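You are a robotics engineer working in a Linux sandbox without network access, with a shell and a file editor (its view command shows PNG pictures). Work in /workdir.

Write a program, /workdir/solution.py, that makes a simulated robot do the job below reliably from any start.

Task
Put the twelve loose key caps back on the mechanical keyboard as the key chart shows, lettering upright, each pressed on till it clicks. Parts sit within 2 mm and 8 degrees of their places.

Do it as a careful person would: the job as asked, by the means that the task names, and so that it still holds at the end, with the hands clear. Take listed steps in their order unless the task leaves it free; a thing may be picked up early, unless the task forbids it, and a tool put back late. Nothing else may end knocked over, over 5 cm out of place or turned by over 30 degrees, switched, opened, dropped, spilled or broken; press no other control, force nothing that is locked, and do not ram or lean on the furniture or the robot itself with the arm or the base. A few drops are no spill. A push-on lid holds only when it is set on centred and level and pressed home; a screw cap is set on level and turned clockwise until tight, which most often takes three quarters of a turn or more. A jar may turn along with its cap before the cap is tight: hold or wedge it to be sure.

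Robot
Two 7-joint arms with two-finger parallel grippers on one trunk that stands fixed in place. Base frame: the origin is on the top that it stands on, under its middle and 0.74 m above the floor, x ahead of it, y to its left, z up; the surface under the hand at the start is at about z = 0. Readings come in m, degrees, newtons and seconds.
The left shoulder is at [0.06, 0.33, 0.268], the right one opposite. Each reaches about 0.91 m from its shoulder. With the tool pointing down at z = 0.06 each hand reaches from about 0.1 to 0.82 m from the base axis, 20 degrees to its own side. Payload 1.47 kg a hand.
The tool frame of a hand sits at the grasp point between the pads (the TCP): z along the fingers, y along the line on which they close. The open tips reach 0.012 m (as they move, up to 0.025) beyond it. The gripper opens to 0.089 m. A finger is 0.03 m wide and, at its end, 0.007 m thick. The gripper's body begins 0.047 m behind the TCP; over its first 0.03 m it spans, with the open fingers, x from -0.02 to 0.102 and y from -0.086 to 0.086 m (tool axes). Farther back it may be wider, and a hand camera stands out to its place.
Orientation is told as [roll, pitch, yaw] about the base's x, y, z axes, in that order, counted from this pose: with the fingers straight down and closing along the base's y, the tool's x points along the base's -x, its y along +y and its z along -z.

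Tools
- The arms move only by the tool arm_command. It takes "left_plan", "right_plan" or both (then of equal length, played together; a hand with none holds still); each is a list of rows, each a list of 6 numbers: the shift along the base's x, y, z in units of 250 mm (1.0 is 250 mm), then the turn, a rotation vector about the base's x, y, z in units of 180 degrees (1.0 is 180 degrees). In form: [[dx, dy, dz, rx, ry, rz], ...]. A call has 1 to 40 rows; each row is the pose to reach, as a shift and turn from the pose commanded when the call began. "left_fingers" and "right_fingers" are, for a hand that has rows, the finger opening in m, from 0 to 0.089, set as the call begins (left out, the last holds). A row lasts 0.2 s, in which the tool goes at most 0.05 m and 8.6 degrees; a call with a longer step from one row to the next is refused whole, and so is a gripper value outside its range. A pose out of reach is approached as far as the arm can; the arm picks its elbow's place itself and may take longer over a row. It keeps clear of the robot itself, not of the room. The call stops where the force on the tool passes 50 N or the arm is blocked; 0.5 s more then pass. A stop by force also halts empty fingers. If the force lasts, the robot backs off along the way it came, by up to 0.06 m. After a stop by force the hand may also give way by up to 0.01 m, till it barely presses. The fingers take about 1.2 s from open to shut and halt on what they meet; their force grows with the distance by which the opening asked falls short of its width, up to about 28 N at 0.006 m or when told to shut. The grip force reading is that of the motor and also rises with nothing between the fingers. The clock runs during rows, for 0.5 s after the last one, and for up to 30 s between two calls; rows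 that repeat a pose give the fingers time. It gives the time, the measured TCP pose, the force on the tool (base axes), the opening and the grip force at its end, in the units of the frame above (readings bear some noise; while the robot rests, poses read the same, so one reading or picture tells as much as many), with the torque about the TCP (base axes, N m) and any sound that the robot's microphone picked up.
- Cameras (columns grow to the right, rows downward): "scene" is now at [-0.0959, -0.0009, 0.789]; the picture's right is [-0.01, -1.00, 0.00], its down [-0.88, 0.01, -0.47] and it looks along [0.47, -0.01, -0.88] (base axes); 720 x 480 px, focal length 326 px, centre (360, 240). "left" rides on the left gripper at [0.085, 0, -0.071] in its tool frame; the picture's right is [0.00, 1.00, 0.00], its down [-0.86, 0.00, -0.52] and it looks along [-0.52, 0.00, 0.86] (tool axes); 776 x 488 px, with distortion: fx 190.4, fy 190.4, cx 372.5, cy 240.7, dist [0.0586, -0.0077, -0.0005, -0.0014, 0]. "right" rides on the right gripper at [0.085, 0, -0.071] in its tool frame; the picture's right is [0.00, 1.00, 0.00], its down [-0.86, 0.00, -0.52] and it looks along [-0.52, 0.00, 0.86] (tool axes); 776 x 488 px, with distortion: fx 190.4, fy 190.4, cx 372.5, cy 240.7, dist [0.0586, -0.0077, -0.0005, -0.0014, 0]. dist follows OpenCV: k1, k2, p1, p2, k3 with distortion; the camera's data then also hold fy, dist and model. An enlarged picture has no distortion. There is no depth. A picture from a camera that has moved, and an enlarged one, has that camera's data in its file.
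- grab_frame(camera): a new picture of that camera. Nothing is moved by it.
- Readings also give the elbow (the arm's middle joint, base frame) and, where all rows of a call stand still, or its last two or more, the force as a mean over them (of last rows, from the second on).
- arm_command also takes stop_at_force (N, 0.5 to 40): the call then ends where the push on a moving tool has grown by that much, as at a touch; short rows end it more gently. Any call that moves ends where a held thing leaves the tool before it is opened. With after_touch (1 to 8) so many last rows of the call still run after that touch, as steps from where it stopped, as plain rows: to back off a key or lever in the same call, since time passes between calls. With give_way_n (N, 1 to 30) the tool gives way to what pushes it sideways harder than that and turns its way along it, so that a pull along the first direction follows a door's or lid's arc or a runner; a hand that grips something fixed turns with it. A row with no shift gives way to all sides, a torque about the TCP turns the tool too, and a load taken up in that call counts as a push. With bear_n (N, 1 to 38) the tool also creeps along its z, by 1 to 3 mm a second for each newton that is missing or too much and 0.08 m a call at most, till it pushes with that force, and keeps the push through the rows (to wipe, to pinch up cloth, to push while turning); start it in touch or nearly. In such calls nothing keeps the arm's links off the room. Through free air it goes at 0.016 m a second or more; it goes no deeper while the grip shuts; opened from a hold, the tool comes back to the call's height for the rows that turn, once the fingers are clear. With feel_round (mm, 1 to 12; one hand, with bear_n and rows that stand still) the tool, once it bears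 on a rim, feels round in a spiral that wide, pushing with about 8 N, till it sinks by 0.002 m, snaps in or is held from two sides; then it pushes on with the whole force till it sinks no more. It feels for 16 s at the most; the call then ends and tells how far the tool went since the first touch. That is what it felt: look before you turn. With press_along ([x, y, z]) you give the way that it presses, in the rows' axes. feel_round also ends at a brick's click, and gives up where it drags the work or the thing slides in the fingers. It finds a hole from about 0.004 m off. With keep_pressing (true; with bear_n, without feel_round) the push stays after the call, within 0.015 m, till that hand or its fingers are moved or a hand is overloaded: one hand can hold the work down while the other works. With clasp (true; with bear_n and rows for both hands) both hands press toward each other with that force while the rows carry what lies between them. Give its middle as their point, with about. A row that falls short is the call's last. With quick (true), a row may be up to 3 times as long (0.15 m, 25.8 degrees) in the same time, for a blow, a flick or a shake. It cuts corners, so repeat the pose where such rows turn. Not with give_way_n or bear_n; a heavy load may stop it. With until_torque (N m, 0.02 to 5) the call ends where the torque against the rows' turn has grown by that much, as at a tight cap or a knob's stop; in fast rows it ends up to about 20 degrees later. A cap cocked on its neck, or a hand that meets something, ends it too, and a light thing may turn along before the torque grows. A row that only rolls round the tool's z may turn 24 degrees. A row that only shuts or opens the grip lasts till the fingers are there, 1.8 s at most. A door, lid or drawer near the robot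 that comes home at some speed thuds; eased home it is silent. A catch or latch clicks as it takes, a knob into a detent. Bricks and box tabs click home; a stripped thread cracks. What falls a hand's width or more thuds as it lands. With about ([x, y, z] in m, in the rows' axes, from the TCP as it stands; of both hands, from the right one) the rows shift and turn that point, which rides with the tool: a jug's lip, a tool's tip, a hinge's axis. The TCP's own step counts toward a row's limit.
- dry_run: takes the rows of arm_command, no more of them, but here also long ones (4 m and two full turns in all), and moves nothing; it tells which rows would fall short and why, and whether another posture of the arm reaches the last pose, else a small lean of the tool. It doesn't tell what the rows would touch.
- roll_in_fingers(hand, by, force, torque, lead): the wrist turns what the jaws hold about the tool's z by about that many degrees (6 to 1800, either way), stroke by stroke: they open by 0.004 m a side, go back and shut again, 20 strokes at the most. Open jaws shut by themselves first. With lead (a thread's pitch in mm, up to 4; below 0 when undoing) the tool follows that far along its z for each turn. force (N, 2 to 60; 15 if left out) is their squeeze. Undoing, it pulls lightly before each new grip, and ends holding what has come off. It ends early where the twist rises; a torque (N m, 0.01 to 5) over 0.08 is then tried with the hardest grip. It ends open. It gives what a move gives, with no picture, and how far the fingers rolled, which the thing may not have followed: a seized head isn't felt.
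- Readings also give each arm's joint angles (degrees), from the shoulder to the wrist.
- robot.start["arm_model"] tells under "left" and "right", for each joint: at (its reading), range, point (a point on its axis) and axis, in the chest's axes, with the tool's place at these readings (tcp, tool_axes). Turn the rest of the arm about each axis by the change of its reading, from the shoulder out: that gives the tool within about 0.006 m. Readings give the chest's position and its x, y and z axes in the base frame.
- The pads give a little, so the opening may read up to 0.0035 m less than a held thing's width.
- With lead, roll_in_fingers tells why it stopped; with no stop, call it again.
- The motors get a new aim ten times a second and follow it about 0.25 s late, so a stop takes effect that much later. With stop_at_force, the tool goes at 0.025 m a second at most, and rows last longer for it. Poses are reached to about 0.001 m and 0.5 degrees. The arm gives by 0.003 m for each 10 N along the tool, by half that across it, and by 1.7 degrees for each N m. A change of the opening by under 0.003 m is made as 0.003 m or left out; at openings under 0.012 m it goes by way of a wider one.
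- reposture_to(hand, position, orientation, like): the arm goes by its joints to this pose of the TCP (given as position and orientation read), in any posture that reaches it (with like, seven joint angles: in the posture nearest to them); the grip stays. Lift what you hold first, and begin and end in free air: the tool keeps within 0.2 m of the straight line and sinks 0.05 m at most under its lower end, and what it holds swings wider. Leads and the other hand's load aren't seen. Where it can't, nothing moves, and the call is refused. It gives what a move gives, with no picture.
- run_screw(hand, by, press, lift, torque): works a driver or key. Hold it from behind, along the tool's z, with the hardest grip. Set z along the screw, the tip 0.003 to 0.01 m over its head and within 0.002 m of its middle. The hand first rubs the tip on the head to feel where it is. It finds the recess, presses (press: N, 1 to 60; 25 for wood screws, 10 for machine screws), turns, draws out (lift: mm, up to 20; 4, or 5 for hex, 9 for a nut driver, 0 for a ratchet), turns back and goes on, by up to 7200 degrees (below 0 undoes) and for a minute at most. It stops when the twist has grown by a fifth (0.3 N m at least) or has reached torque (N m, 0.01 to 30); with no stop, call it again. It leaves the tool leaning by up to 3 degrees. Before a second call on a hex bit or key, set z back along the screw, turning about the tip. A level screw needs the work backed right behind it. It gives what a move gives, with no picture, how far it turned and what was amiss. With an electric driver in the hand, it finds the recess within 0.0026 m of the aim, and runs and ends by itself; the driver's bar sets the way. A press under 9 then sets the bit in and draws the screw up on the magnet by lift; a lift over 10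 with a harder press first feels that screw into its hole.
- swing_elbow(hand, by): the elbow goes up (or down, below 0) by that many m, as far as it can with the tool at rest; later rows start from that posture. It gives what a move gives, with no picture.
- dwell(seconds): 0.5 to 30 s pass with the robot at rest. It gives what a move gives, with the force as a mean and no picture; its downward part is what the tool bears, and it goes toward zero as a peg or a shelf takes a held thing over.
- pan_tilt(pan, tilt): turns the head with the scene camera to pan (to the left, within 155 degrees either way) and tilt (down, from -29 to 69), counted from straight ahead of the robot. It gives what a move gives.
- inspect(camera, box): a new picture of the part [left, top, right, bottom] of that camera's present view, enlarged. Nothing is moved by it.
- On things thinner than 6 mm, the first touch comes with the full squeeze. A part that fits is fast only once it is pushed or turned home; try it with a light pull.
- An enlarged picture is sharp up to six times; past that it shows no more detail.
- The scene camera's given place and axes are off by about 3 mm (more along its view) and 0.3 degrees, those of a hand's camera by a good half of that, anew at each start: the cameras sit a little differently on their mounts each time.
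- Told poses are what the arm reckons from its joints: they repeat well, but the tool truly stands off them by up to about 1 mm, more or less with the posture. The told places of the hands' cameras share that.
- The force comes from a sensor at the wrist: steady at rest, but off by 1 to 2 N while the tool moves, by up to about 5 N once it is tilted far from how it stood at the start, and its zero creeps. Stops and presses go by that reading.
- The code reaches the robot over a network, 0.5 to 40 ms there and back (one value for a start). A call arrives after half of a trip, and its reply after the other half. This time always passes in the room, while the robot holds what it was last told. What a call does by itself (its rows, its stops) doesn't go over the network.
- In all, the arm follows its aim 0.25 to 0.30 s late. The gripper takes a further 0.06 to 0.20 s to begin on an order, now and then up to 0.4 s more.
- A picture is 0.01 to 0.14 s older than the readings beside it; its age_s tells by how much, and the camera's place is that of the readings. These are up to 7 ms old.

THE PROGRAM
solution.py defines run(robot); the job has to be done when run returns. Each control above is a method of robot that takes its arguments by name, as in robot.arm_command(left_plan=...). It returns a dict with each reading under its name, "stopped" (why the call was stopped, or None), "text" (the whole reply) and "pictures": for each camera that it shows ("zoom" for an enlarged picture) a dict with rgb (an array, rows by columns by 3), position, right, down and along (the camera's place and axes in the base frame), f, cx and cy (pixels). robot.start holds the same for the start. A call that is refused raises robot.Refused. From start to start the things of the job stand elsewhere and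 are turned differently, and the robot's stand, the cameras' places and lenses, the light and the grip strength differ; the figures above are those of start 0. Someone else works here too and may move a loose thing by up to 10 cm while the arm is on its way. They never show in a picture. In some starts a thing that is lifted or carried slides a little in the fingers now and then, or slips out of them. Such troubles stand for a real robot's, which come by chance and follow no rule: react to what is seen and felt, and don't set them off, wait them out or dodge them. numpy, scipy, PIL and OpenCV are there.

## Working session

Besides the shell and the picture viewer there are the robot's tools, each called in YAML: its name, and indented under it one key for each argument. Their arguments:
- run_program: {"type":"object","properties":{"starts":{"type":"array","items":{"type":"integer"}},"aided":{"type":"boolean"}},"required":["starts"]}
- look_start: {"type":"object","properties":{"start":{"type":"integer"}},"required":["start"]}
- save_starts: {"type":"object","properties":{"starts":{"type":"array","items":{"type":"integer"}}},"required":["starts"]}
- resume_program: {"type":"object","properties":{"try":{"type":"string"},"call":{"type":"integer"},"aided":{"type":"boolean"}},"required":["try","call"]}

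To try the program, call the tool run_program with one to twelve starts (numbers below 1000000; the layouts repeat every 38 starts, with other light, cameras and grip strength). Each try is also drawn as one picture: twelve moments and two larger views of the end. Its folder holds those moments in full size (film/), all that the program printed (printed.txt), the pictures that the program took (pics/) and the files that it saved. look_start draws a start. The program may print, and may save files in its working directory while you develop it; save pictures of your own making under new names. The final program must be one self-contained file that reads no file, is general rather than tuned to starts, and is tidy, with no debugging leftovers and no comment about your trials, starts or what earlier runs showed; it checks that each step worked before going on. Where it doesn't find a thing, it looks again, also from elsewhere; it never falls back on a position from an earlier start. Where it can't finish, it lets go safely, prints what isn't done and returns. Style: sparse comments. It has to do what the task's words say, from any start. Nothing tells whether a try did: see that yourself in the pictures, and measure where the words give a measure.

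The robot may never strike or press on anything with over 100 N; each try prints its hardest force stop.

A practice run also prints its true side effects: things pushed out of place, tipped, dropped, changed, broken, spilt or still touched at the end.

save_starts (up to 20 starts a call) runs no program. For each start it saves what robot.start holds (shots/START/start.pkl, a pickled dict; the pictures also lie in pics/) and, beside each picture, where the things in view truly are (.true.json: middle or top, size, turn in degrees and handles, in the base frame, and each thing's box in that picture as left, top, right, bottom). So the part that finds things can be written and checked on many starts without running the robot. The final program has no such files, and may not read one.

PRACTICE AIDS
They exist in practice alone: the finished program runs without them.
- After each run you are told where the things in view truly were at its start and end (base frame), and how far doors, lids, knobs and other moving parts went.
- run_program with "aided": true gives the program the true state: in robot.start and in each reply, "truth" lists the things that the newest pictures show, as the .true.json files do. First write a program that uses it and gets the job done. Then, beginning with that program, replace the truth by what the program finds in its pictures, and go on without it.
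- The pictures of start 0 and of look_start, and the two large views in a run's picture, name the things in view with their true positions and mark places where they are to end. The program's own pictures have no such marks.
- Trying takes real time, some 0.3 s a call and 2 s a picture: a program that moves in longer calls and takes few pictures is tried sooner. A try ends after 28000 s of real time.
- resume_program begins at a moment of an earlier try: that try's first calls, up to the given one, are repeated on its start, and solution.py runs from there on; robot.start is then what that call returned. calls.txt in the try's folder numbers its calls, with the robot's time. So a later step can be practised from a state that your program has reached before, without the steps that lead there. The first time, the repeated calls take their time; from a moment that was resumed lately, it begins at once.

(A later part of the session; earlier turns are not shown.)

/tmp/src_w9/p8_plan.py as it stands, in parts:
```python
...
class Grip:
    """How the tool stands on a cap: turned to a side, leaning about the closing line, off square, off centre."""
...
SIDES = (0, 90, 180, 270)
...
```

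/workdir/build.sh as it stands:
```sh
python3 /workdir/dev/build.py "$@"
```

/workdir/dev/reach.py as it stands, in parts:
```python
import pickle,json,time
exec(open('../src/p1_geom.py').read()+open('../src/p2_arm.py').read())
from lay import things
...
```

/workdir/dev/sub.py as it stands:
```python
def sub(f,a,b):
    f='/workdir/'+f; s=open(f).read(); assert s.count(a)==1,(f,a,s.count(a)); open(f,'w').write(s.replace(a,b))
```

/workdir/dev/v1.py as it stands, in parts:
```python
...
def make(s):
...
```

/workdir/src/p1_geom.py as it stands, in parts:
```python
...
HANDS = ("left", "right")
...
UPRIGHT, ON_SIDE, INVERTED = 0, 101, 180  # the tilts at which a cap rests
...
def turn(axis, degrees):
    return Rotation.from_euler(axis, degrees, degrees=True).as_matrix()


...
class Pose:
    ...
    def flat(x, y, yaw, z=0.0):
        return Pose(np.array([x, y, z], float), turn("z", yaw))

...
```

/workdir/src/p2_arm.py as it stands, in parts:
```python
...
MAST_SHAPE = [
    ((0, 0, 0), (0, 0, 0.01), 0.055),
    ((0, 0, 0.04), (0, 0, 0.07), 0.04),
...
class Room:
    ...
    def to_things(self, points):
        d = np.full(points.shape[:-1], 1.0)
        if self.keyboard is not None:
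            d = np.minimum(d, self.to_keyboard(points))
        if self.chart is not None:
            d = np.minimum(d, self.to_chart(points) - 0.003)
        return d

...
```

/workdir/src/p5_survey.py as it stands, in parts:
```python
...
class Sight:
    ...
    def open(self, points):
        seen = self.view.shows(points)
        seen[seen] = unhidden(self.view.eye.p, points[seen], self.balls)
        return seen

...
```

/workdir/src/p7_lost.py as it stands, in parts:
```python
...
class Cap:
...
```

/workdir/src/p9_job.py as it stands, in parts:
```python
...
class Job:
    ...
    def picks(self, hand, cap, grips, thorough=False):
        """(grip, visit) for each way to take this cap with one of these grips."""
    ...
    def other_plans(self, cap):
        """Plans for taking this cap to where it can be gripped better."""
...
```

```bash
cd /workdir && sed -n 1,340p src/p9_job.py
```

```text
# ---------------------------------------------------------------- the job

CAMERAS = ("scene",) + HANDS
NUDGES = np.array([(0, 0, 0), (1.4, 0, 0), (-1.4, 0, 0), (0, 1.4, 0), (0, -1.4, 0), (2.6, 0, 0), (-2.6, 0, 0)]) / 1000
ON_STEM = 0.0036  # a cap that stays higher than this over its seat has missed the stem
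EMPTY = 0.005  # shut fingers that stand closer than this hold nothing
POSSIBLE, LIKELY = 0.45, 0.55  # an outline that matches better than this is looked over, or taken for a cap
MOST_STEPS, MOST_TROUBLES, MOST_ROUNDS, MOST_TRIES, MOST_FISHING = 300, 60, 3, 21, 6


class Job:
    def __init__(self, robot):
        self.rig, self.room = Rig(robot), Room()
        self.caps, self.seated, self.held = [], set(), None
        self.tints, self.calibration = {}, dict.fromkeys(HANDS, 0.0)
        self.parked, self.visit, self.barred, self.trails = set(), None, [], {hand: [] for hand in HANDS}
        self.stale, self.surveyed = True, None
        self.reference, self.stray, self.fished = None, None, 0
        self.dismissed, self.lookouts, self.rounds, self.loss = [], [], 0, None

    # -- moving about

    def parking(self, hand):
        return PARK * self.rig.arms[hand].sign

    def space(self, hand, width, but=None, planned=True):
        """What this arm has to keep clear of: for a plan, the other arm counts as parked."""
        rig, other = self.rig, OTHER[hand]
        body = rig.body(other, self.parking(other) if planned else rig.joints(other))
        caps = [cap.pose.world(TOP / 2) for cap in self.caps if cap is not but and cap.score > LIKELY]
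        return Space(rig.arms[hand], self.room, width, body, caps, laden=not planned and self.holds(hand),
                     barred=[visit for visit in self.barred if visit.hand == hand])

    def holds(self, hand):
        return self.held is not None and self.held.hand == hand

    def check(self, stopped):
        if self.held and stopped:
            self.rig.grip(self.held.hand, 0)
        if self.held and self.rig.width(self.held.hand) < EMPTY:
            self.loss, self.held = self.rig.pose(self.held.hand).p, None
            note("  DROP at", self.loss, stopped, self.rig.state.get("heard"))
            raise Slip("a cap slipped out of the fingers")
        if stopped:
            raise Trouble(stopped)

    def travel(self, hand, q, goal=None):
        rig, arm = self.rig, self.rig.arms[hand]
        space, start = self.space(hand, rig.width(hand), planned=False), rig.joints(hand)
        route = space.route(start, q, 0.02) or space.route(start, q, 0.012, self.trails[hand])
        if route is None:
            raise Trouble(f"no clear way for the {hand} arm")
        self.parked.discard(hand)
        legs = [leg for a, b in zip([start] + route, route) for leg in arm.legs(a, b)]
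        for leg in legs:
            self.trails[hand] = [rig.joints(hand)] + self.trails[hand][:24]
            self.check(rig.reposture(hand, leg, goal if leg is legs[-1] else None))
        note("  travel", hand, len(route), len(legs), "off", np.abs(rig.joints(hand) - q).max().round(1), "t", rig.state["t"])

    def park(self, hand):
        if hand not in self.parked:
            self.travel(hand, self.parking(hand))
            self.parked.add(hand)

    def approach(self, visit):
        self.park(OTHER[visit.hand])
        self.visit = visit
        self.travel(visit.hand, visit.q, visit.above)
        if not self.rig.reaches(visit.hand, visit.goal):
            raise Trouble(f"the {visit.hand} hand cannot go on from there")

    def nearest(self, options):
        return min(options, key=lambda visit: visit.cost + effort(self.rig.joints(visit.hand), visit.q))

    def open_to(self, hand, opening):
        if abs(self.rig.width(hand) - opening) > 0.002:
            self.rig.grip(hand, opening)

    def back_off(self):
        """Lifts the working hand clear; only a cap that is known to be held goes with it."""
        rig = self.rig
        for hand in set(HANDS) - self.parked:
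            if not self.holds(hand) and rig.width(hand) > EMPTY:
                rig.grip(hand, max(RELEASE, rig.width(hand) + 0.004 * (rig.width(hand) < OPEN - 0.002)))
            tool = rig.pose(hand)
            clear = self.room.to_things(tool.world(UP * TIP)) > 0.025 and tool.world(UP * TIP)[2] > 0.025
            if not clear:
                rig.move(hand, standing_off(tool), step=0.008, stop_at_force=6)
            if not self.holds(hand):
                self.open_to(hand, OPEN)

    # -- looking round

    def sight(self, name):
        view = self.rig.look(name)
        if name not in self.tints:
            self.tints[name] = desk_tint(view)
        return Sight(view, self.tints[name], self.rig.balls())

    def calibrate(self, hand):
        rig = self.rig
        tool, width = rig.pose(hand), rig.width(hand)
        if self.calibration[hand] < 0.95 and width < 0.04:
            error, share = camera_error(rig.look_at(hand, tool.world(finger_outline(width)[0])), tool, width)
            if share > max(self.calibration[hand], 0.6):
                rig.mounts[hand].p += error @ tool.R
                self.calibration[hand] = share
                note("  mount", hand, rig.mounts[hand].p * 1000, share)

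    def begin(self):
        rig = self.rig
        rig.turn_head(0, 62)
        for hand in HANDS:
            self.check(rig.shift(hand, UP * max(0.36 - rig.pose(hand).p[2], 0), rest=4, fingers=OPEN))
        measure_desk(self.room, [self.sight("scene")])

    def survey(self):
        """Maps the desk with all cameras, the arms parked."""
        room = self.room
        for hand in HANDS:
            self.park(hand)
            self.open_to(hand, OPEN)
            self.calibrate(hand)
        sights = {name: self.sight(name) for name in CAMERAS}
        everywhere = list(sights.values())
        measure_desk(room, everywhere)
        keyboard = find_keyboard([sight.view for sight in everywhere], self.seated)
        if keyboard is None:
            self.rig.turn_head(*np.random.default_rng().uniform([-30, 45], [30, 69]))
            raise Trouble("the keyboard is not in view")
        if self.surveyed is None or not keyboard.near(self.surveyed, 0.003, 1):
            room.keyboard = self.surveyed = keyboard
        find_chart(room, everywhere)
        map_clutter(room, everywhere)
        self.read_spots(sights)
        note("survey", keyboard.p, keyboard.yaw, room.chart is not None, sorted((c.number or 0, round(float(c.score), 2)) for c in self.caps))
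        self.watch_keyboard()
        self.stale = False

    def read_spots(self, sights):
        """Brings the list of caps up to date with these sights, reading each in an enlarged picture."""
        def bare(point):
            return any(sight.bare(grid(span(0.006, 0.003), span(0.006, 0.003)) + point) for sight in sights.values())

        self.caps = [cap for cap in self.caps if not bare(cap.pose.world(TOP / 2))]
        spots = {name: sight.spots(self.room) for name, sight in sights.items()}
        for point in np.concatenate(list(spots.values())):
            known = self.dismissed + [cap.pose.p for cap in self.caps]
            if not any(norm(point[:2] - other[:2]) < 0.016 for other in known) and not bare(point):
                self.caps.append(Cap(Pose.flat(*point[:2], 0)))
        for name, sight in sights.items():
            views = []
            for cap in self.caps:
                middle = cap.pose.world(TOP)
                shown = (norm(spots[name] - middle) < 0.016).any() and sight.view.grain(middle) < 0.0052
                if cap.score > 0.93 or not shown:
                    continue
                around = grid(span(0.016, 0.016), span(0.016, 0.016)) + middle
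                view = next((view for view in views if view.shows(around).all()), None)
                if view is None:
                    views.append(view := self.rig.look_at(name, around))
                reading = read_cap(view, Pose.flat(*middle[:2], 0), 0.008)
                if reading:
                    self.identify(cap, reading, min(reading.score + min(reading.lead, 0.04), 1))
                if cap.tilt is None and (outline := self.outline(view, cap, 0.008)).score > cap.score:
                    cap.pose, cap.score = outline.pose, min(outline.score, 0.7)

    def outline(self, view, cap, reach):
        middles, radius = self.rig.balls()
        eye, fingers = view.eye.p, (middles[radius < 0.0075], radius[radius < 0.0075])
        return match_outline(view, cap, reach, lambda at: unblocked(eye, at, self.room) & unhidden(eye, at, fingers))

    def identify(self, cap, reading, score):
        """Takes a reading for this cap, unless there is a better one of it or of that number."""
        rivals = [other for other in self.caps if other is cap or other.number == reading.number]
        if reading.number in self.seated or any(other.score > score for other in rivals):
            return
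        for other in rivals:
            other.doubt()
        cap.pose, cap.number, cap.tilt, cap.score = reading.pose, reading.number, UPRIGHT, score

    def unaccounted(self):
        return len(NUMBERS) - len(self.seated) - sum(cap.tilt is not None for cap in self.caps)

    @staticmethod
    def likely(cap):
        """Whether this is a spot that looks like a cap and has yet to be examined."""
        return cap.tilt is None and cap.score > LIKELY and cap.tries < 4

    def watch_keyboard(self):
        """Looks for a cap on the keyboard, by what has changed since all caps were accounted for."""
        keyboard, rig = self.room.keyboard, self.rig
        corners = keyboard.world(grid(span(0.19, 0.19), span(0.08, 0.08), KEY_TOP))
        views = {name: rig.look_at(name, corners) for name in CAMERAS if rig.camera(name).shows(corners).all()}
        self.stray = None
        if self.reference is None or self.unaccounted() <= 0:
            self.reference = views, set(self.seated)
        elif self.fished < MOST_FISHING:
            before, seated = self.reference
            self.stray = find_stray([Change(before[name], views[name], keyboard, self.seated - seated)
                                     for name in views if name in before], self.seated)
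            note("  stray", self.stray, list(views))

    def look_from_above(self, point):
        """Brings a hand's camera to where it shows this place best; gives the hand, or None if neither gets there."""
        rig, options = self.rig, []
        patch = point + grid(span(0.012, 0.012), span(0.012, 0.012), CAP_HEIGHT / 2)
        eyes = point + grid(span(0.16, 0.08), span(0.16, 0.08), 0.28).reshape(-1, 3)
        for hand, mount in rig.mounts.items():
            poses = [Pose(eye - R @ mount.p, R) for eye in eyes for R in (Grip(side).tool().R for side in SIDES)]
            for visit in visits(hand, self.space(hand, OPEN), poses):
                eye = visit.above * mount
                if visit.cost > 400 or eye.local(point)[2] < 0.75 * norm(eye.p - point):
                    continue
                balls = rig.balls({hand: visit.q, OTHER[hand]: self.parking(OTHER[hand])})
                shown = (unblocked(eye.p, patch, self.room) & unhidden(eye.p, patch, balls)).mean()
                visit.cost += 1000 * (1 - shown) + 4000 * norm(eye.p - point)
                if shown > 0.3:
                    options.append(visit)
        if not options:
            return None
        visit = self.nearest(options)
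        note("lookout", point, visit.hand, visit.above.p, visit.q.round(), round(visit.cost))
        self.approach(visit)
        return visit.hand

    def look_over(self, cap):
        """Examines a cap from above; a place where none shows is given up."""
        cap.tries += 1
        hand = self.look_from_above(cap.pose.p)
        cap.located = bool(hand) and self.examine(hand, cap)
        if not cap.located:
            self.caps.remove(cap)
            self.dismissed.append(cap.pose.p)
            if hand:
                self.read_spots({hand: self.sight(hand)})
            if cap.tilt is not None and self.unaccounted() > 0:
                raise Trouble("a cap is not where it was")

    def search(self):
        """Looks over the doubtful spots, then the whole desk; when nothing is left, everything is looked at afresh."""
        room = self.room
        doubtful = [cap for cap in self.caps if cap.tilt is None and cap.score > POSSIBLE and cap.tries < MOST_TRIES]
        if doubtful and self.unaccounted() > 0:
            return self.look_over(max(doubtful, key=lambda cap: cap.score))
        while self.lookouts and self.unaccounted() > 0:
            if hand := self.look_from_above(self.lookouts.pop(0)):
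                self.read_spots({hand: self.sight(hand)})
                note("  sees", sorted((c.number or 0, round(float(c.score), 2)) for c in self.caps))
                return None
        points = room.cells()[::40, ::40].reshape(-1, 3) + np.append(np.random.default_rng().uniform(0, 0.2, 2), 0)
        points = points[room.on_desk(points, 0.05)]
        middle = room.keyboard.world([0, CASE[1] / 2, 0]) if self.loss is None else self.loss
        self.lookouts = list(points[np.argsort(norm(points - middle))])
        self.caps, self.dismissed, self.barred, self.stale = [], [], [], True
        self.rounds, self.fished = self.rounds + 1, 0

    # -- choosing what to do

    def neighbours(self, number):
        """The sides on which a cap stands right next to this one's slot."""
        return [side for side in (-1, 1) if number + side in self.block_mates(number)]

    def block_mates(self, number):
        return {other for other in self.seated | {PRINT_KEY} if group(other) == group(number)}

    def leaves_gap(self, number):
        return bool(self.block_mates(number)) and not self.neighbours(number)

    def useful_grips(self, number, tilt):
        """Grips for seating a cap, in which the wide pads keep off a seated neighbour, or for rolling it over."""
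        if number:
            offset = 0.005 * sum(self.neighbours(number))
            return [Grip(0, offset=offset), Grip(180, offset=-offset)]
        return flip_grips(tilt) if tilt else []

    def picks(self, hand, cap, grips, thorough=False):
        """(grip, visit) for each way to take this cap with one of these grips."""
        found = []
        for opening in {grip.opening for grip in grips}:
            alike = [grip for grip in grips if grip.opening == opening]
            poses = [cap.pose * grip.tool() for grip in alike]
            eyes = np.array([standing_off(pose).world(self.rig.mounts[hand].p) for pose in poses])
            in_view = unblocked(eyes, cap.pose.world(TOP / 2), self.room)
            for visit in visits(hand, self.space(hand, opening, but=cap), poses, thorough=thorough):
                visit.cost += 400 * (not in_view[visit.index])
                found.append((alike[visit.index], visit))
        return found

    def seats(self, hand, number, tools):
        """Visits to a cap's slot for these poses of the tool in the cap's axes."""
        poses = [(slot_pose(self.room.keyboard, number) * tool).shifted(UP * 0.012) for tool in tools]
        return visits(hand, self.space(hand, RELEASE), poses, rise=STAND_OFF - 0.012)

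    def direct_plans(self, hand, cap):
        """(cost, cap, grip, visit) for taking this cap straight to its slot, or for rolling it over."""
        grips, start = self.useful_grips(cap.number, cap.tilt), self.rig.joints(hand)
        picks = self.picks(hand, cap, grips)
        seats = self.seats(hand, cap.number, [grip.tool() for grip in grips]) if picks and cap.number else None
        return [(pick.cost + onward_cost(pick, pick.index, seats) + 0.5 * effort(start, pick.q)
                 + 120 * (hand in self.parked), cap, grip, pick) for grip, pick in picks]

    def other_plans(self, cap):
        """Plans for taking this cap to where it can be gripped better."""
        plans = []
        for level, (grips, enough) in enumerate(zip(OTHER_GRIPS, (200, 450, np.inf))):
            plans += [(visit.cost + grip.cost + 0.3 * effort(self.rig.joints(hand), visit.q), cap, grip, visit)
                      for hand in HANDS for grip, visit in self.picks(hand, cap, grips, level > 0)]
            if any(plan[0] < enough for plan in plans):
                break
        if not plans:
            cap.tries += MOST_TRIES // 3
        return plans

    def rank(self, cap):
        """Fallen caps come first, then likely spots; a cap that makes trouble waits for the others."""
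        first = 2.5 * self.leaves_gap(cap.number) if cap.number else -1 if cap.tilt is None else -2
        return first + cap.tries // 4

    def choose(self):
        """The next cap, its grip and the visit that picks it up."""
        ranks = {cap: self.rank(cap) for cap in self.caps
                 if cap.tilt is not None and cap.tries < MOST_TRIES or self.likely(cap) and self.unaccounted() > 0}
        for rank in sorted(set(ranks.values())):
            caps = [cap for cap in ranks if ranks[cap] == rank]
            plans = [plan for cap in caps for hand in HANDS for plan in self.direct_plans(hand, cap) if plan[0] < 700]
            for cap in caps:
                plans = plans or self.other_plans(cap)
            if plans:
                return min(plans, key=lambda plan: plan[0])[1:]
        return None

    # -- picking up and putting down

    def examine(self, hand, cap):
        """Finds out from just above what lies there, and how; false if nothing does."""
        def legible(reading):
            return reading and (reading.score > 0.88 and reading.lead > 0.02
```

```bash
cd /workdir && sed -n 340,660p src/p9_job.py
```

```text
            return reading and (reading.score > 0.88 and reading.lead > 0.02
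                                or reading.score > 0.8 and reading.number == cap.number)

        view = self.rig.look_at(hand, cap.pose.world(TOP))
        reading = read_cap(view, cap.pose, 0.009)
        if not legible(reading):
            outline = self.outline(view, cap, 0.022)
            note("  outline", outline.tilt, round(float(outline.score), 2), ((outline.pose.p - cap.pose.p) * 1000).round(1), round(outline.pose.yaw))
            if outline.score < LIKELY:
                return False
            reading = read_cap(view, outline.pose, 0.004)
            if not legible(reading):
                cap.pose, cap.number, cap.tilt, cap.score, reading = outline.pose, None, outline.tilt, 1, None
        if reading:
            note("  examine", f"{reading.number} {reading.score:.3f} {reading.lead:.3f} "
                 f"{((reading.pose.p - cap.pose.p) * 1000).round(1)} {wrap(reading.pose.yaw - cap.pose.yaw):.1f}")
            self.identify(cap, reading, 1)
        self.caps = [other for other in self.caps if other is cap or norm(other.pose.p - cap.pose.p) > 0.014]
        return True

    def pick(self, cap, grip, visit):
        """Takes the cap if it lies as planned; otherwise it stays, to be planned for anew."""
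        rig, hand, expected = self.rig, visit.hand, (cap.number, cap.tilt)
        cap.tries += 1
        self.open_to(hand, grip.opening)
        self.approach(visit)
        self.calibrate(hand)
        located, cap.located = cap.located, False
        if not self.examine(hand, cap) and not located:
            self.look_over(cap)
            return
        at = cap.pose * grip.tool()
        if ((cap.number, cap.tilt) != expected or not at.near(visit.goal, 0.008, 10)
                or self.space(hand, grip.opening, but=cap).gripper([at])[0] < -0.002):
            return
        number = cap.number
        cap.doubt()
        self.grasp(hand, at, -at.R[:, 2])
        if grip.flips:
            pose = FLIPS[grip.lean].tool().inverse()
        else:
            pose = rig.pose(hand).inverse() * (cap.pose * Pose.flat(0, 0, grip.skew))
        hold = Hold(hand, number, pose, cap.tries)
        if number and (seen := self.look_in_hand(hold)):
            hold.pose, hold.square = seen, abs(seen.R[1, 1]) > 0.99 and seen.R[2, 2] < -0.99
        self.caps.remove(cap)
        self.lift(hold, standing_off(at))

    def grasp(self, hand, at, outward):
        rig, near = self.rig, at.shifted(0.02 * outward)
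        self.check(rig.move(hand, near, step=0.012))
        self.check(rig.settle(hand, near, 0.0005))
        touched = rig.shift(hand, at.p - near.p, step=0.004, stop_at_force=6)
        if touched and norm(rig.pose(hand).p - at.p) > 0.0025:
            raise Trouble(touched)
        if not touched:
            self.check(rig.settle(hand, at, 0.0005))
        rig.grip(hand, 0)
        self.check(rig.state["stopped"])
        note("  gripped", rig.width(hand), rig.state[hand + "_grasp_force"], ((rig.pose(hand).p - at.p) * 1000).round(1), bool(touched))
        if not EMPTY < rig.width(hand) < 0.027:
            raise Trouble("no cap is between the fingers")

    def lift(self, hold, goal):
        """Lifts what the fingers hold, unless it is fast."""
        stopped = self.rig.move(hold.hand, goal, step=0.005, stop_at_force=8)
        if not stopped or "left the tool" in stopped:
            self.held = hold
        self.check(stopped)

    def fish(self):
        """Takes a stray cap off the keyboard, or presses it home if it stands on its own stem."""
        room, foot = self.room, self.stray
        grips = fishing_grips(foot, self.seated)
        variety = np.random.default_rng().uniform(0, 100 * self.fished, len(grips))
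        self.stray, self.fished = None, self.fished + 1
        poses = [(room.keyboard * tool).shifted(UP * 0.02) for _, _, tool in grips]
        options = [visit for hand in HANDS
                   for visit in visits(hand, self.space(hand, 0.038), poses, rise=0.025, thorough=len(poses) < 30)]
        for visit in options:
            visit.cost += grips[visit.index][0] + variety[visit.index]
        if not options:
            raise Trouble("a cap on the keyboard is out of reach")
        visit = self.nearest(options)
        hand, (_, opening, tool) = visit.hand, grips[visit.index]
        note("fish", foot, hand, opening, tool.world(UP * TIP), rotvec(tool.R @ TOOL_DOWN).round(), round(grips[visit.index][0]), round(visit.cost))
        self.open_to(hand, opening)
        self.approach(visit)
        number = int(nearest_slots(foot[None])[0][0])
        self.look_at_row(hand, number)
        if self.fished % 2 and number not in self.seated and self.on_slot(hand, number):
            return self.press_home(hand, number)
        self.grasp(hand, room.keyboard * tool, UP)
        side = Pose(tool.p, tool.R @ TOOL_DOWN).yaw
        self.lift(Hold(hand, None, tool.inverse() * Pose(foot, turn("z", side))), visit.above)

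    def look_in_hand(self, hold):
        """How the cap sits in the fingers, by its legend; None if that doesn't show."""
        tool = self.rig.pose(hold.hand)
        guess = tool * hold.pose
        reading = read_cap(self.rig.look_at(hold.hand, guess.world(TOP)), guess, 0.007)
        note("  in hand", *([reading.number, round(reading.score, 3), "p", (tool.local(reading.pose.p) * 1000).round(1),
             "r", rotvec(tool.R.T @ reading.pose.R @ hold.pose.R.T).round(1)[2]] if reading else []), "w", self.rig.width(hold.hand))
        if reading is None or reading.score < 0.8 or reading.number != hold.number:
            return None
        return tool.inverse() * reading.pose

    def put_down(self):
        rig, hold, hand = self.rig, self.held, self.held.hand
        visit, place = self.resting_place(hold)
        self.approach(visit)
        self.check(rig.move(hand, visit.goal.shifted(UP * 0.02), step=0.012))
        self.let_go(visit.goal.shifted(-UP * 0.008))
        note("  put down", place.p, place.yaw, ((rig.pose(hand).p - visit.goal.p) * 1000).round(1))
        self.caps.append(Cap(place, hold.number, 0.7, UPRIGHT if hold.number else None, hold.tries))
        self.check(rig.move(hand, visit.above, step=0.01))

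    def let_go(self, lowest):
        """Lowers the held cap till it has twice been felt to rest, and opens the fingers."""
        for _ in range(2):
            self.rig.move(self.held.hand, lowest, step=0.0015, stop_at_force=3)
        self.rig.grip(self.held.hand, OPEN)
        self.held = None

    def resting_place(self, hold):
        """A free place on the desk from which the held cap can go straight to its slot, or be rolled over."""
        rig, room, hand = self.rig, self.room, hold.hand
        points = room.cells()[::6, ::6].reshape(-1, 3)
        free = room.on_desk(points, 0.08) & (room.to_things(points) > 0.05) & (norm(points) > 0.15)
        for other, distance in ([(cap.pose.p, 0.05) for cap in self.caps]
                                + [(arm.shoulder * [1, 1, 0], 0.2) for arm in rig.arms.values()]):
            free &= norm(points - other) > distance
        points = points[free]
        goal = slot_pose(room.keyboard, hold.number).p if hold.number else room.keyboard.p
        points = points[np.argsort(norm(points - rig.pose(hand).p) + 0.7 * norm(points - goal))]
        tools = [grip.tool() for grip in self.useful_grips(hold.number, ON_SIDE)]
        seats = {taker: hold.number and self.seats(taker, hold.number, tools) for taker in HANDS}
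        for batch in np.array_split(points[:160], 20):
            places = [Pose.flat(*point[:2], yaw) for point in batch[::2] for yaw in range(0, 360, 30)]
            puts = visits(hand, self.space(hand, OPEN), [place * hold.pose.inverse() for place in places],
                          rise=STAND_OFF, thorough=hold.pose.R[2, 2] > -0.9)
            takes, onward = [place * tool for place in places for tool in tools], np.full(len(places), np.inf)
            for taker in HANDS:
                for pick in visits(taker, self.space(taker, OPEN), takes):
                    index, grip = divmod(pick.index, len(tools))
                    cost = pick.cost + onward_cost(pick, grip, seats[taker]) + 100 * (taker != hand)
                    onward[index] = min(onward[index], cost)
            costs = [put.cost + effort(rig.joints(hand), put.q) + onward[put.index] for put in puts]
            if costs and np.isfinite(min(costs)):
                put = puts[np.argmin(costs)]
                return put, places[put.index]
        raise Trouble("no free place to put a cap down")

    # -- seating

    def carry(self):
        """Takes the held cap to its slot, or to where it can be gripped better."""
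        hold = self.held
        if hold.square and (seats := self.seats(hold.hand, hold.number, [hold.pose.inverse()])):
            self.approach(self.nearest(seats))
            hold.square = False
            self.seat()
        else:
            self.put_down()

    def look_at_row(self, hand, number):
        """Refines the keyboard's pose by the stems round this slot; true if its own stem is among them."""
        rig, room = self.rig, self.room
        for _ in range(3):
            stem = slot_pose(room.keyboard, number).p
            below = np.r_[rig.camera(hand).eye.p[:2], SLIDER_Z]
            view = rig.look_at(hand, [stem + 0.2 * (stem - below), below + 0.3 * (below - stem)])
            fit = fit_row(view, room.keyboard, set(NUMBERS) - self.seated)
            if fit is None:
                break
            note("  row", sorted(map(int, fit[1])), ((slot_pose(fit[0], number).p - stem) * 1000).round(1), round(fit[0].p[2] * 1000, 1), round(fit[0].yaw, 2))
            room.keyboard, numbers = fit
            if norm(slot_pose(room.keyboard, number).p - stem) < 0.0015:
                return number in numbers
        return False

    def seat(self):
        """Sets the held cap on its stem; it stays in the hand if it has slid or finds no stem."""
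        rig, hold, hand = self.rig, self.held, self.held.hand
        offset = hold.pose.inverse().p[0]
        rubbed = sum(side * offset > -0.004 for side in self.neighbours(hold.number))
        for nudge in NUDGES:
            if not self.look_at_row(hand, hold.number):
                raise Trouble(f"the stem for F{hold.number} does not show")
            slot = slot_pose(self.room.keyboard, hold.number)
            home = slot.shifted(slot.R @ nudge) * hold.pose.inverse()
            self.check(rig.move(hand, home.shifted(UP * 0.02), step=0.012))
            self.check(rig.settle(hand, home.shifted(UP * 0.02), 0.0005))
            seen = self.look_in_hand(hold)
            steady = seen is not None and seen.near(hold.pose, 0.0008, 3)
            note("  seat", hold.number, "nb", self.neighbours(hold.number), "rubbed", rubbed, "nudge", nudge[:2] * 1000, steady)
            clicked, height = self.push(hand, home, 7 + 9 * rubbed, 30) if steady else (False, np.inf)
            if clicked or -0.004 < height < ON_STEM:
                rig.grip(hand, RELEASE)
                self.held = None
                self.check(rig.move(hand, home.shifted(UP * STAND_OFF), step=0.01))
                return self.confirm(hand, hold.number) if clicked else self.press_home(hand, hold.number)
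            self.check(rig.move(hand, home.shifted(UP * STAND_OFF), step=0.006, stop_at_force=5))
            if not steady:
                break

    def push(self, hand, home, probe, most):
        """Presses down in small steps till it clicks; gives whether it did, and the height left over home."""
        rig = self.rig
        start = home.shifted(UP * 0.009)
        self.check(rig.shift(hand, start.p - rig.pose(hand).p, step=0.004, stop_at_force=5))
        self.check(rig.settle(hand, start, 0.0003))
        zero, clicked = rig.force(hand), False
        for _ in range(24):
            force, off = rig.force(hand) - zero, rig.pose(hand).p - home.p
            note("    ", clicked, (off * 1000).round(1), force.round(1), rig.width(hand))
            if clicked or force[2] > (probe if off[2] > ON_STEM else most) or off[2] < -0.004:
                break
            aside = 0.0001 * force if force[2] > 2 else -0.6 * off
            wedged = force[2] > 7 and norm(force[:2]) > 3.5 and off[2] > 0.0015
            stopped = rig.shift(hand, np.r_[aside[:2], 0.001 if wedged else -0.0015], step=0.001, rest=1)
            clicked = "snap" in str(rig.state.get("heard"))
            if stopped:
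                break
        rig.move(hand, rig.pose(hand), step=0.003)
        return clicked, off[2]

    def on_slot(self, hand, number):
        """Whether this cap stands upright on its stem, home or not."""
        slot = slot_pose(self.room.keyboard, number).shifted(UP * 0.001)
        reading = read_cap(self.rig.look_at(hand, slot.world(TOP)), slot, 0.005)
        note("  on slot", reading and f"{reading.number} {reading.score:.3f} {(slot.local(reading.pose.p) * 1000).round(1)} {wrap(reading.pose.yaw - slot.yaw):.1f}")
        return reading is not None and reading.number == number and reading.pose.near(slot, 0.0035, 8)

    def confirm(self, hand, number):
        if not self.on_slot(hand, number):
            raise Trouble(f"F{number} is not on its stem")
        self.seated.add(number)
        self.caps = [cap for cap in self.caps if cap.number != number]

    def press_home(self, hand, number):
        """Presses a cap that stands on its stem with an edge of the shut fingertips."""
        rig = self.rig
        turns = [turn("z", side) @ TOOL_DOWN @ turn("y", lean) for side in (0, 180) for lean in (10, -10)]
        tools = [Pose(TOP - R @ [-0.0145 * np.sign(R[2, 0]), 0, TIP - 0.0007], R) for R in turns]
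        options = self.seats(hand, number, tools)
        if not options or not self.on_slot(hand, number):
            raise Trouble(f"F{number} cannot be pressed home")
        visit = self.nearest(options)
        rig.grip(hand, 0)
        self.approach(visit)
        clicked, height = self.push(hand, slot_pose(self.room.keyboard, number) * tools[visit.index], 12, 41)
        self.check(rig.move(hand, visit.above, step=0.01))
        rig.grip(hand, OPEN)
        if not clicked and height > 0.001:
            raise Trouble(f"F{number} does not click")
        self.confirm(hand, number)

    # -- the whole job

    def step(self):
        if self.unaccounted() <= 0:
            self.stray = None
        if self.room.desk is None:
            self.begin()
        elif self.held:
            self.carry()
        elif self.stale:
            self.survey()
        elif self.stray is not None and self.unaccounted() > sum(map(self.likely, self.caps)):
            self.fish()
        elif plan := self.choose():
            note(f"F{plan[0].number}", plan[0].tilt, plan[0].pose.p, round(plan[0].pose.yaw), *vars(plan[1]).values(), plan[2].hand, plan[2].q.round(), round(plan[2].cost))
            self.pick(*plan)
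        else:
            self.search()

    def attempt(self, action, *arguments):
        """Runs an action; after trouble the hand backs off and the desk is due to be surveyed."""
        self.visit = None
        try:
            action(*arguments)
            return True
        except (Trouble, self.rig.robot.Refused) as trouble:
            print(trouble)
            if isinstance(trouble, Slip):
                self.dismissed, self.lookouts, self.rounds, self.fished = [], [], 0, 0
            elif self.visit:
                self.barred.append(self.visit)
        self.stale = True
        self.back_off()
        return False

    def finish(self):
        if self.held and not self.attempt(self.put_down) and self.held:
            hand = self.held.hand
            self.let_go(self.rig.pose(hand).shifted(-UP * self.rig.pose(hand).p[2]))
            self.back_off()
        for hand in HANDS:
            self.attempt(self.park, hand)
        missing = ", ".join(f"F{number}" for number in NUMBERS if number not in self.seated)
        print(f"Not done: {missing} not on the keyboard." if missing else "All twelve caps are on.")

    def run(self):
        troubles = 0
        for _ in range(MOST_STEPS):
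            if len(self.seated) == len(NUMBERS) or troubles > MOST_TROUBLES or self.rounds > MOST_ROUNDS:
                break
            troubles += not self.attempt(self.step)
        self.finish()


def run(robot):
    Job(robot).run()
```

```bash
cd /workdir && cat dev/v5.py && cat dev/build.py && cat dev/x5.py 2>/dev/null || ls dev
```

```text
# offline: caps lying against the feet and the mast: is there a plan, a route, a lookout?
exec(open('/workdir/dev/v1.py').read().split("if __name__")[0])
s=int(sys.argv[1]); rng=np.random.default_rng(int(sys.argv[2]))
job=make(s); print('keyboard',job.room.keyboard.p)
seen=[]
job.approach=lambda v: seen.append(v)
for name,c,r0 in (('left',(.06,.33),.063),('mast',(0,0),.045),('right',(.06,-.33),.063)):
  for gap in map(float,sys.argv[3:]):
    for az in range(0,360,30):
        p=np.array(c)+(r0+.01+gap/1000)*turn('z',az)[:2,0]
        if job.room.to_things(np.r_[p,.005])<.01: continue
        cap=Cap(Pose.flat(*p,rng.uniform(0,360)),None,1,ON_SIDE); job.caps=[cap]; t=time.time()
        plans=job.other_plans(cap); t1=time.time(); look=job.look_from_above(cap.pose.p); t2=time.time()
        if not plans: print(name,gap,az,p.round(3),'NONE','look',look,'t %.0f %.1f'%(t1-t,t2-t1),flush=True); continue
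        cost,_,g,v=min(plans,key=lambda x:x[0])
        sp=job.space(v.hand,g.opening,planned=False); r=sp.route(job.rig.joints(v.hand),v.q,.02) or sp.route(job.rig.joints(v.hand),v.q,.012)
        print(name,gap,az,p.round(3),len(plans),v.hand[0],(g.side,g.lean,g.skew,g.offset,g.opening),round(cost),'route',r and len(r),'look',look,'t %.0f %.1f %.0f'%(t1-t,t2-t1,time.time()-t2),flush=True)
# build.py [exp=file] [resume=RUN:CALL] [final]
import sys,glob,re,pickle,zlib,base64,ast
a=dict(x.split('=') if '=' in x else (x,1) for x in sys.argv[1:])
s=''.join(open(p).read() for p in sorted(glob.glob('/workdir/src/p?_*.py')))
if 'final' in a:
    t=ast.parse(s); L=s.split('\n')
    for n in ast.walk(t):
        if isinstance(n,ast.Expr) and isinstance(n.value,ast.Call) and getattr(n.value.func,'id','')=='note':
            for i in range(n.lineno-1,n.end_lineno): L[i]=None
    s='\n'.join(l for l in L if l is not None)
else:
    s=s.replace('print(trouble)','print("TROUBLE", str(trouble)[:80]); note("TROUBLE", trouble)')
    s+=open('/workdir/dev/harness.py').read()
    if 'exp' in a: s+='\n\n'+open('/workdir/dev/'+a['exp']).read()
    if 'resume' in a:
        run,call=a['resume'].split(':'); f=open(glob.glob(f'/workdir/runs/{run}/states.pkl')[0],'rb'); got=None
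        try:
            while True:
                z=pickle.load(f)
                if pickle.loads(zlib.decompress(z))[0]==int(call): got=z
        except EOFError: pass
        s=s.replace('RESUME = None',f'RESUME = {base64.b64encode(got)!r}')
ast.parse(s); open('/workdir/solution.py','w').write(s); print(s.count('\n'),'lines')
def experiment(job):
    rig = job.rig
    rng = np.random.default_rng(int(abs(rig.joints("left")).sum() * 10 + rig.plain["scene"].rgb.sum()) % 100000)
    dropped, carry = {}, Job.carry
    MODES = globals().get("DROP_MODES", ["slot", "slot", "slot", "behind"])

    def dropping(self):
        hold = self.held
        if not hold.square or dropped.get(hold.number, 0) >= 1 or rng.random() < 0.25:
            return carry(self)
        hand, kb, mode = hold.hand, self.room.keyboard, MODES[rng.integers(len(MODES))]
        seats = self.seats(hand, hold.number, [hold.pose.inverse()])
        if not seats:
            return carry(self)
        dropped[hold.number] = dropped.get(hold.number, 0) + 1
        if mode == "desk":
            self.check(rig.shift(hand, UP * rng.uniform(0, 0.06)))
            by = np.r_[rng.normal(0, 0.01, 2), 0.03]
        else:
            self.approach(self.nearest(seats))
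            if mode == "keys":
                self.check(rig.shift(hand, kb.R @ [rng.uniform(-0.03, 0.03), -rng.uniform(0.02, 0.09), rng.uniform(0, 0.04)]))
            if mode == "behind":
                self.check(rig.shift(hand, kb.R @ [rng.uniform(-0.01, 0.01), rng.uniform(0.012, 0.03), 0.01]))
            if mode == "low":
                self.look_at_row(hand, hold.number)
                home = slot_pose(self.room.keyboard, hold.number) * hold.pose.inverse()
                self.check(rig.move(hand, home.shifted(UP * rng.uniform(0.007, 0.02)), step=0.01))
            by = np.r_[rng.normal(0, 0.012, 2), 0.01] * (mode != "low")
        note("INJECT", mode, hold.number, kb.local(rig.pose(hand).p))
        aim = rig.aim[hand]
        rig.move(hand, Pose(aim.p + by, Rotation.from_rotvec(rng.normal(0, 5, 3) * (mode != "low"), degrees=True).as_matrix() @ aim.R), step=0.008, rest=2, fingers=0.03)
        rig.shift(hand, UP * 0.03, fingers=0.0, rest=4)
        self.check(None)

    Job.carry = dropping
    job.run()
```

```bash
cd /workdir && cat > dev/v6.py <<'EOF'
# offline: which outward grips reach caps against the mast / feet
exec(open('/workdir/dev/v1.py').read().split("if __name__")[0])
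s=int(sys.argv[1]); rng=np.random.default_rng(int(sys.argv[2]))
job=make(s)
LV=[Grip(side, lean, skew, offset, opening) for side in SIDES for skew in (0, -15, 15, -30, 30, 45)
    for lean, offset in ((-12,.003),(-12,.008),(-18,0),(-18,.005),(-24,.006),(-34,.006),(44,.003),(44,.006),(54,.003),(54,.006),(62,.003),(62,.006))
    for opening in (0.034,0.05)]
for name,c,r0 in (('mast',(0,0),.05),('left',(.06,.33),.063)):
  for gap in map(float,sys.argv[3:]):
    for az in range(0,360,30):
        p=np.array(c)+(r0+.01+gap/1000)*turn('z',az)[:2,0]
        if job.room.to_things(np.r_[p,.005])<.01: continue
        cap=Cap(Pose.flat(*p,rng.uniform(0,360)),None,1,ON_SIDE); job.caps=[cap]; t=time.time()
        old=job.other_plans(cap); t1=time.time()
        plans=[(v.cost+g.cost,cap,g,v) for hand in HANDS for g,v in job.picks(hand,cap,LV,True)]
        o=round(min(x[0] for x in old)) if old else None
        if not plans: print(name,gap,az,p.round(3),'old',o,'NONE','t %.0f %.0f'%(t1-t,time.time()-t1),flush=True); continue
        cost,_,g,v=min(plans,key=lambda x:x[0])
        print(name,gap,az,p.round(3),'old',o,len(plans),v.hand[0],(g.side,g.lean,g.skew,g.offset,g.opening),round(cost),sorted({(x[2].lean,x[2].offset) for x in plans}),'t %.0f %.0f'%(t1-t,time.time()-t1),flush=True)
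EOF
sh build.sh >/dev/null; timeout 550 python3 dev/v6.py 0 1 0
```

```text
mast 0.0 0 [0.06 0.  ] old None NONE t 1 0
mast 0.0 30 [0.052 0.03 ] old None NONE t 1 0
mast 0.0 60 [0.03  0.052] old None NONE t 1 0
mast 0.0 90 [0.   0.06] old None NONE t 1 0
mast 0.0 120 [-0.03   0.052] old None 8 l (0, 54, 0, 0.006, 0.034) 818 [(54, 0.006)] t 1 0
mast 0.0 150 [-0.052  0.03 ] old None NONE t 1 0
mast 0.0 180 [-0.06  0.  ] old None NONE t 1 0
mast 0.0 210 [-0.052 -0.03 ] old None NONE t 1 0
mast 0.0 240 [-0.03  -0.052] old None 10 r (0, 54, 45, 0.006, 0.05) 910 [(54, 0.006)] t 1 0
mast 0.0 270 [-0.   -0.06] old None NONE t 1 0
mast 0.0 300 [ 0.03  -0.052] old 860 18 l (0, 62, 30, 0.003, 0.05) 857 [(54, 0.006), (62, 0.003)] t 1 0
mast 0.0 330 [ 0.052 -0.03 ] old None NONE t 1 0
left 0.0 0 [0.133 0.33 ] old 797 6 l (270, 62, -30, 0.006, 0.05) 966 [(62, 0.006)] t 1 0
left 0.0 30 [0.123 0.366] old 721 NONE t 1 0
left 0.0 60 [0.096 0.393] old None NONE t 1 0
left 0.0 90 [0.06  0.403] old None 33 l (270, 62, 45, 0.006, 0.034) 947 [(54, 0.006), (62, 0.003), (62, 0.006)] t 1 0
left 0.0 120 [0.024 0.393] old 791 72 l (90, 62, -30, 0.006, 0.034) 760 [(-34, 0.006), (44, 0.006), (54, 0.003), (54, 0.006), (62, 0.003), (62, 0.006)] t 1 0
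left 0.0 150 [-0.003  0.366] old None NONE t 1 0
left 0.0 180 [-0.013  0.33 ] old None NONE t 1 0
left 0.0 210 [-0.003  0.294] old None NONE t 1 0
left 0.0 240 [0.023 0.267] old None NONE t 1 0
left 0.0 270 [0.06  0.257] old 592 152 r (0, -34, -15, 0.006, 0.05) 540 [(-34, 0.006), (-24, 0.006), (44, 0.006), (54, 0.003), (54, 0.006)] t 1 1
left 0.0 300 [0.096 0.267] old None 14 r (270, -24, 30, 0.006, 0.05) 1775 [(-24, 0.006)] t 1 0
left 0.0 330 [0.123 0.294] old None NONE t 1 0
```

```bash
cd /workdir && python3 - <<'EOF'
exec(open('dev/sub.py').read())
sub('src/p2_arm.py','((0, 0, 0), (0, 0, 0.01), 0.055),','((0, 0, 0), (0, 0, 0.035), 0.05),')
EOF
sh build.sh >/dev/null; timeout 550 python3 dev/v6.py 0 1 0 4 | grep mast
```

```text
mast 0.0 0 [0.06 0.  ] old None 64 l (180, 44, 0, 0.006, 0.05) 483 [(44, 0.006)] t 1 0
mast 0.0 30 [0.052 0.03 ] old None 52 r (0, 44, 45, 0.006, 0.05) 776 [(44, 0.006)] t 1 0
mast 0.0 60 [0.03  0.052] old None NONE t 1 0
mast 0.0 90 [0.   0.06] old None 20 r (270, -12, 15, 0.008, 0.034) 632 [(-12, 0.008)] t 1 0
mast 0.0 120 [-0.03   0.052] old None 24 l (0, 54, 0, 0.006, 0.05) 627 [(54, 0.003), (54, 0.006)] t 1 0
mast 0.0 150 [-0.052  0.03 ] old None NONE t 1 0
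mast 0.0 180 [-0.06  0.  ] old None NONE t 1 0
mast 0.0 210 [-0.052 -0.03 ] old None NONE t 1 0
mast 0.0 240 [-0.03  -0.052] old None 36 r (0, 44, 45, 0.006, 0.05) 835 [(44, 0.006), (54, 0.003), (54, 0.006)] t 1 1
mast 0.0 270 [-0.   -0.06] old None 32 l (90, -12, 0, 0.008, 0.034) 632 [(-12, 0.008)] t 1 0
mast 0.0 300 [ 0.03  -0.052] old 841 30 l (0, 54, 30, 0.003, 0.05) 793 [(-34, 0.006), (44, 0.006), (54, 0.003), (54, 0.006), (62, 0.003)] t 1 0
mast 0.0 330 [ 0.052 -0.03 ] old None 48 l (90, 44, 45, 0.006, 0.05) 772 [(44, 0.006)] t 1 0
mast 4.0 0 [0.064 0.   ] old None 90 r (270, 44, -30, 0.003, 0.05) 596 [(44, 0.003), (44, 0.006)] t 1 0
mast 4.0 30 [0.055 0.032] old None 100 r (90, 44, 15, 0.006, 0.034) 491 [(44, 0.003), (44, 0.006)] t 1 0
mast 4.0 60 [0.032 0.055] old None 96 r (90, -12, 45, 0.008, 0.034) 702 [(-34, 0.006), (-24, 0.006), (-18, 0.005), (-12, 0.008), (44, 0.006)] t 1 1
mast 4.0 90 [0.    0.064] old 870 96 r (90, -12, 15, 0.008, 0.034) 452 [(-24, 0.006), (-18, 0.005), (-12, 0.003), (-12, 0.008)] t 1 1
mast 4.0 120 [-0.032  0.055] old 771 184 l (270, -24, -15, 0.006, 0.05) 495 [(-34, 0.006), (-24, 0.006), (-18, 0.005), (-12, 0.008), (44, 0.003), (44, 0.006), (54, 0.003), (54, 0.006)] t 1 1
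mast 4.0 150 [-0.055  0.032] old None NONE t 1 0
mast 4.0 180 [-0.064  0.   ] old None NONE t 1 0
mast 4.0 210 [-0.055 -0.032] old None NONE t 1 0
mast 4.0 240 [-0.032 -0.055] old 589 172 r (180, -24, -30, 0.006, 0.05) 566 [(-34, 0.006), (-24, 0.006), (-18, 0.005), (-12, 0.008), (44, 0.003), (44, 0.006), (54, 0.003)] t 1 1
mast 4.0 270 [-0.    -0.064] old None 86 l (0, -12, 0, 0.008, 0.034) 457 [(-18, 0.005), (-12, 0.008)] t 1 1
mast 4.0 300 [ 0.032 -0.055] old 946 116 l (270, -12, 30, 0.008, 0.034) 645 [(-34, 0.006), (-24, 0.006), (-18, 0.005), (-12, 0.008), (44, 0.006), (54, 0.003), (54, 0.006)] t 1 1
mast 4.0 330 [ 0.055 -0.032] old None 73 l (0, 44, -15, 0.006, 0.034) 597 [(44, 0.003), (44, 0.006)] t 1 0
```

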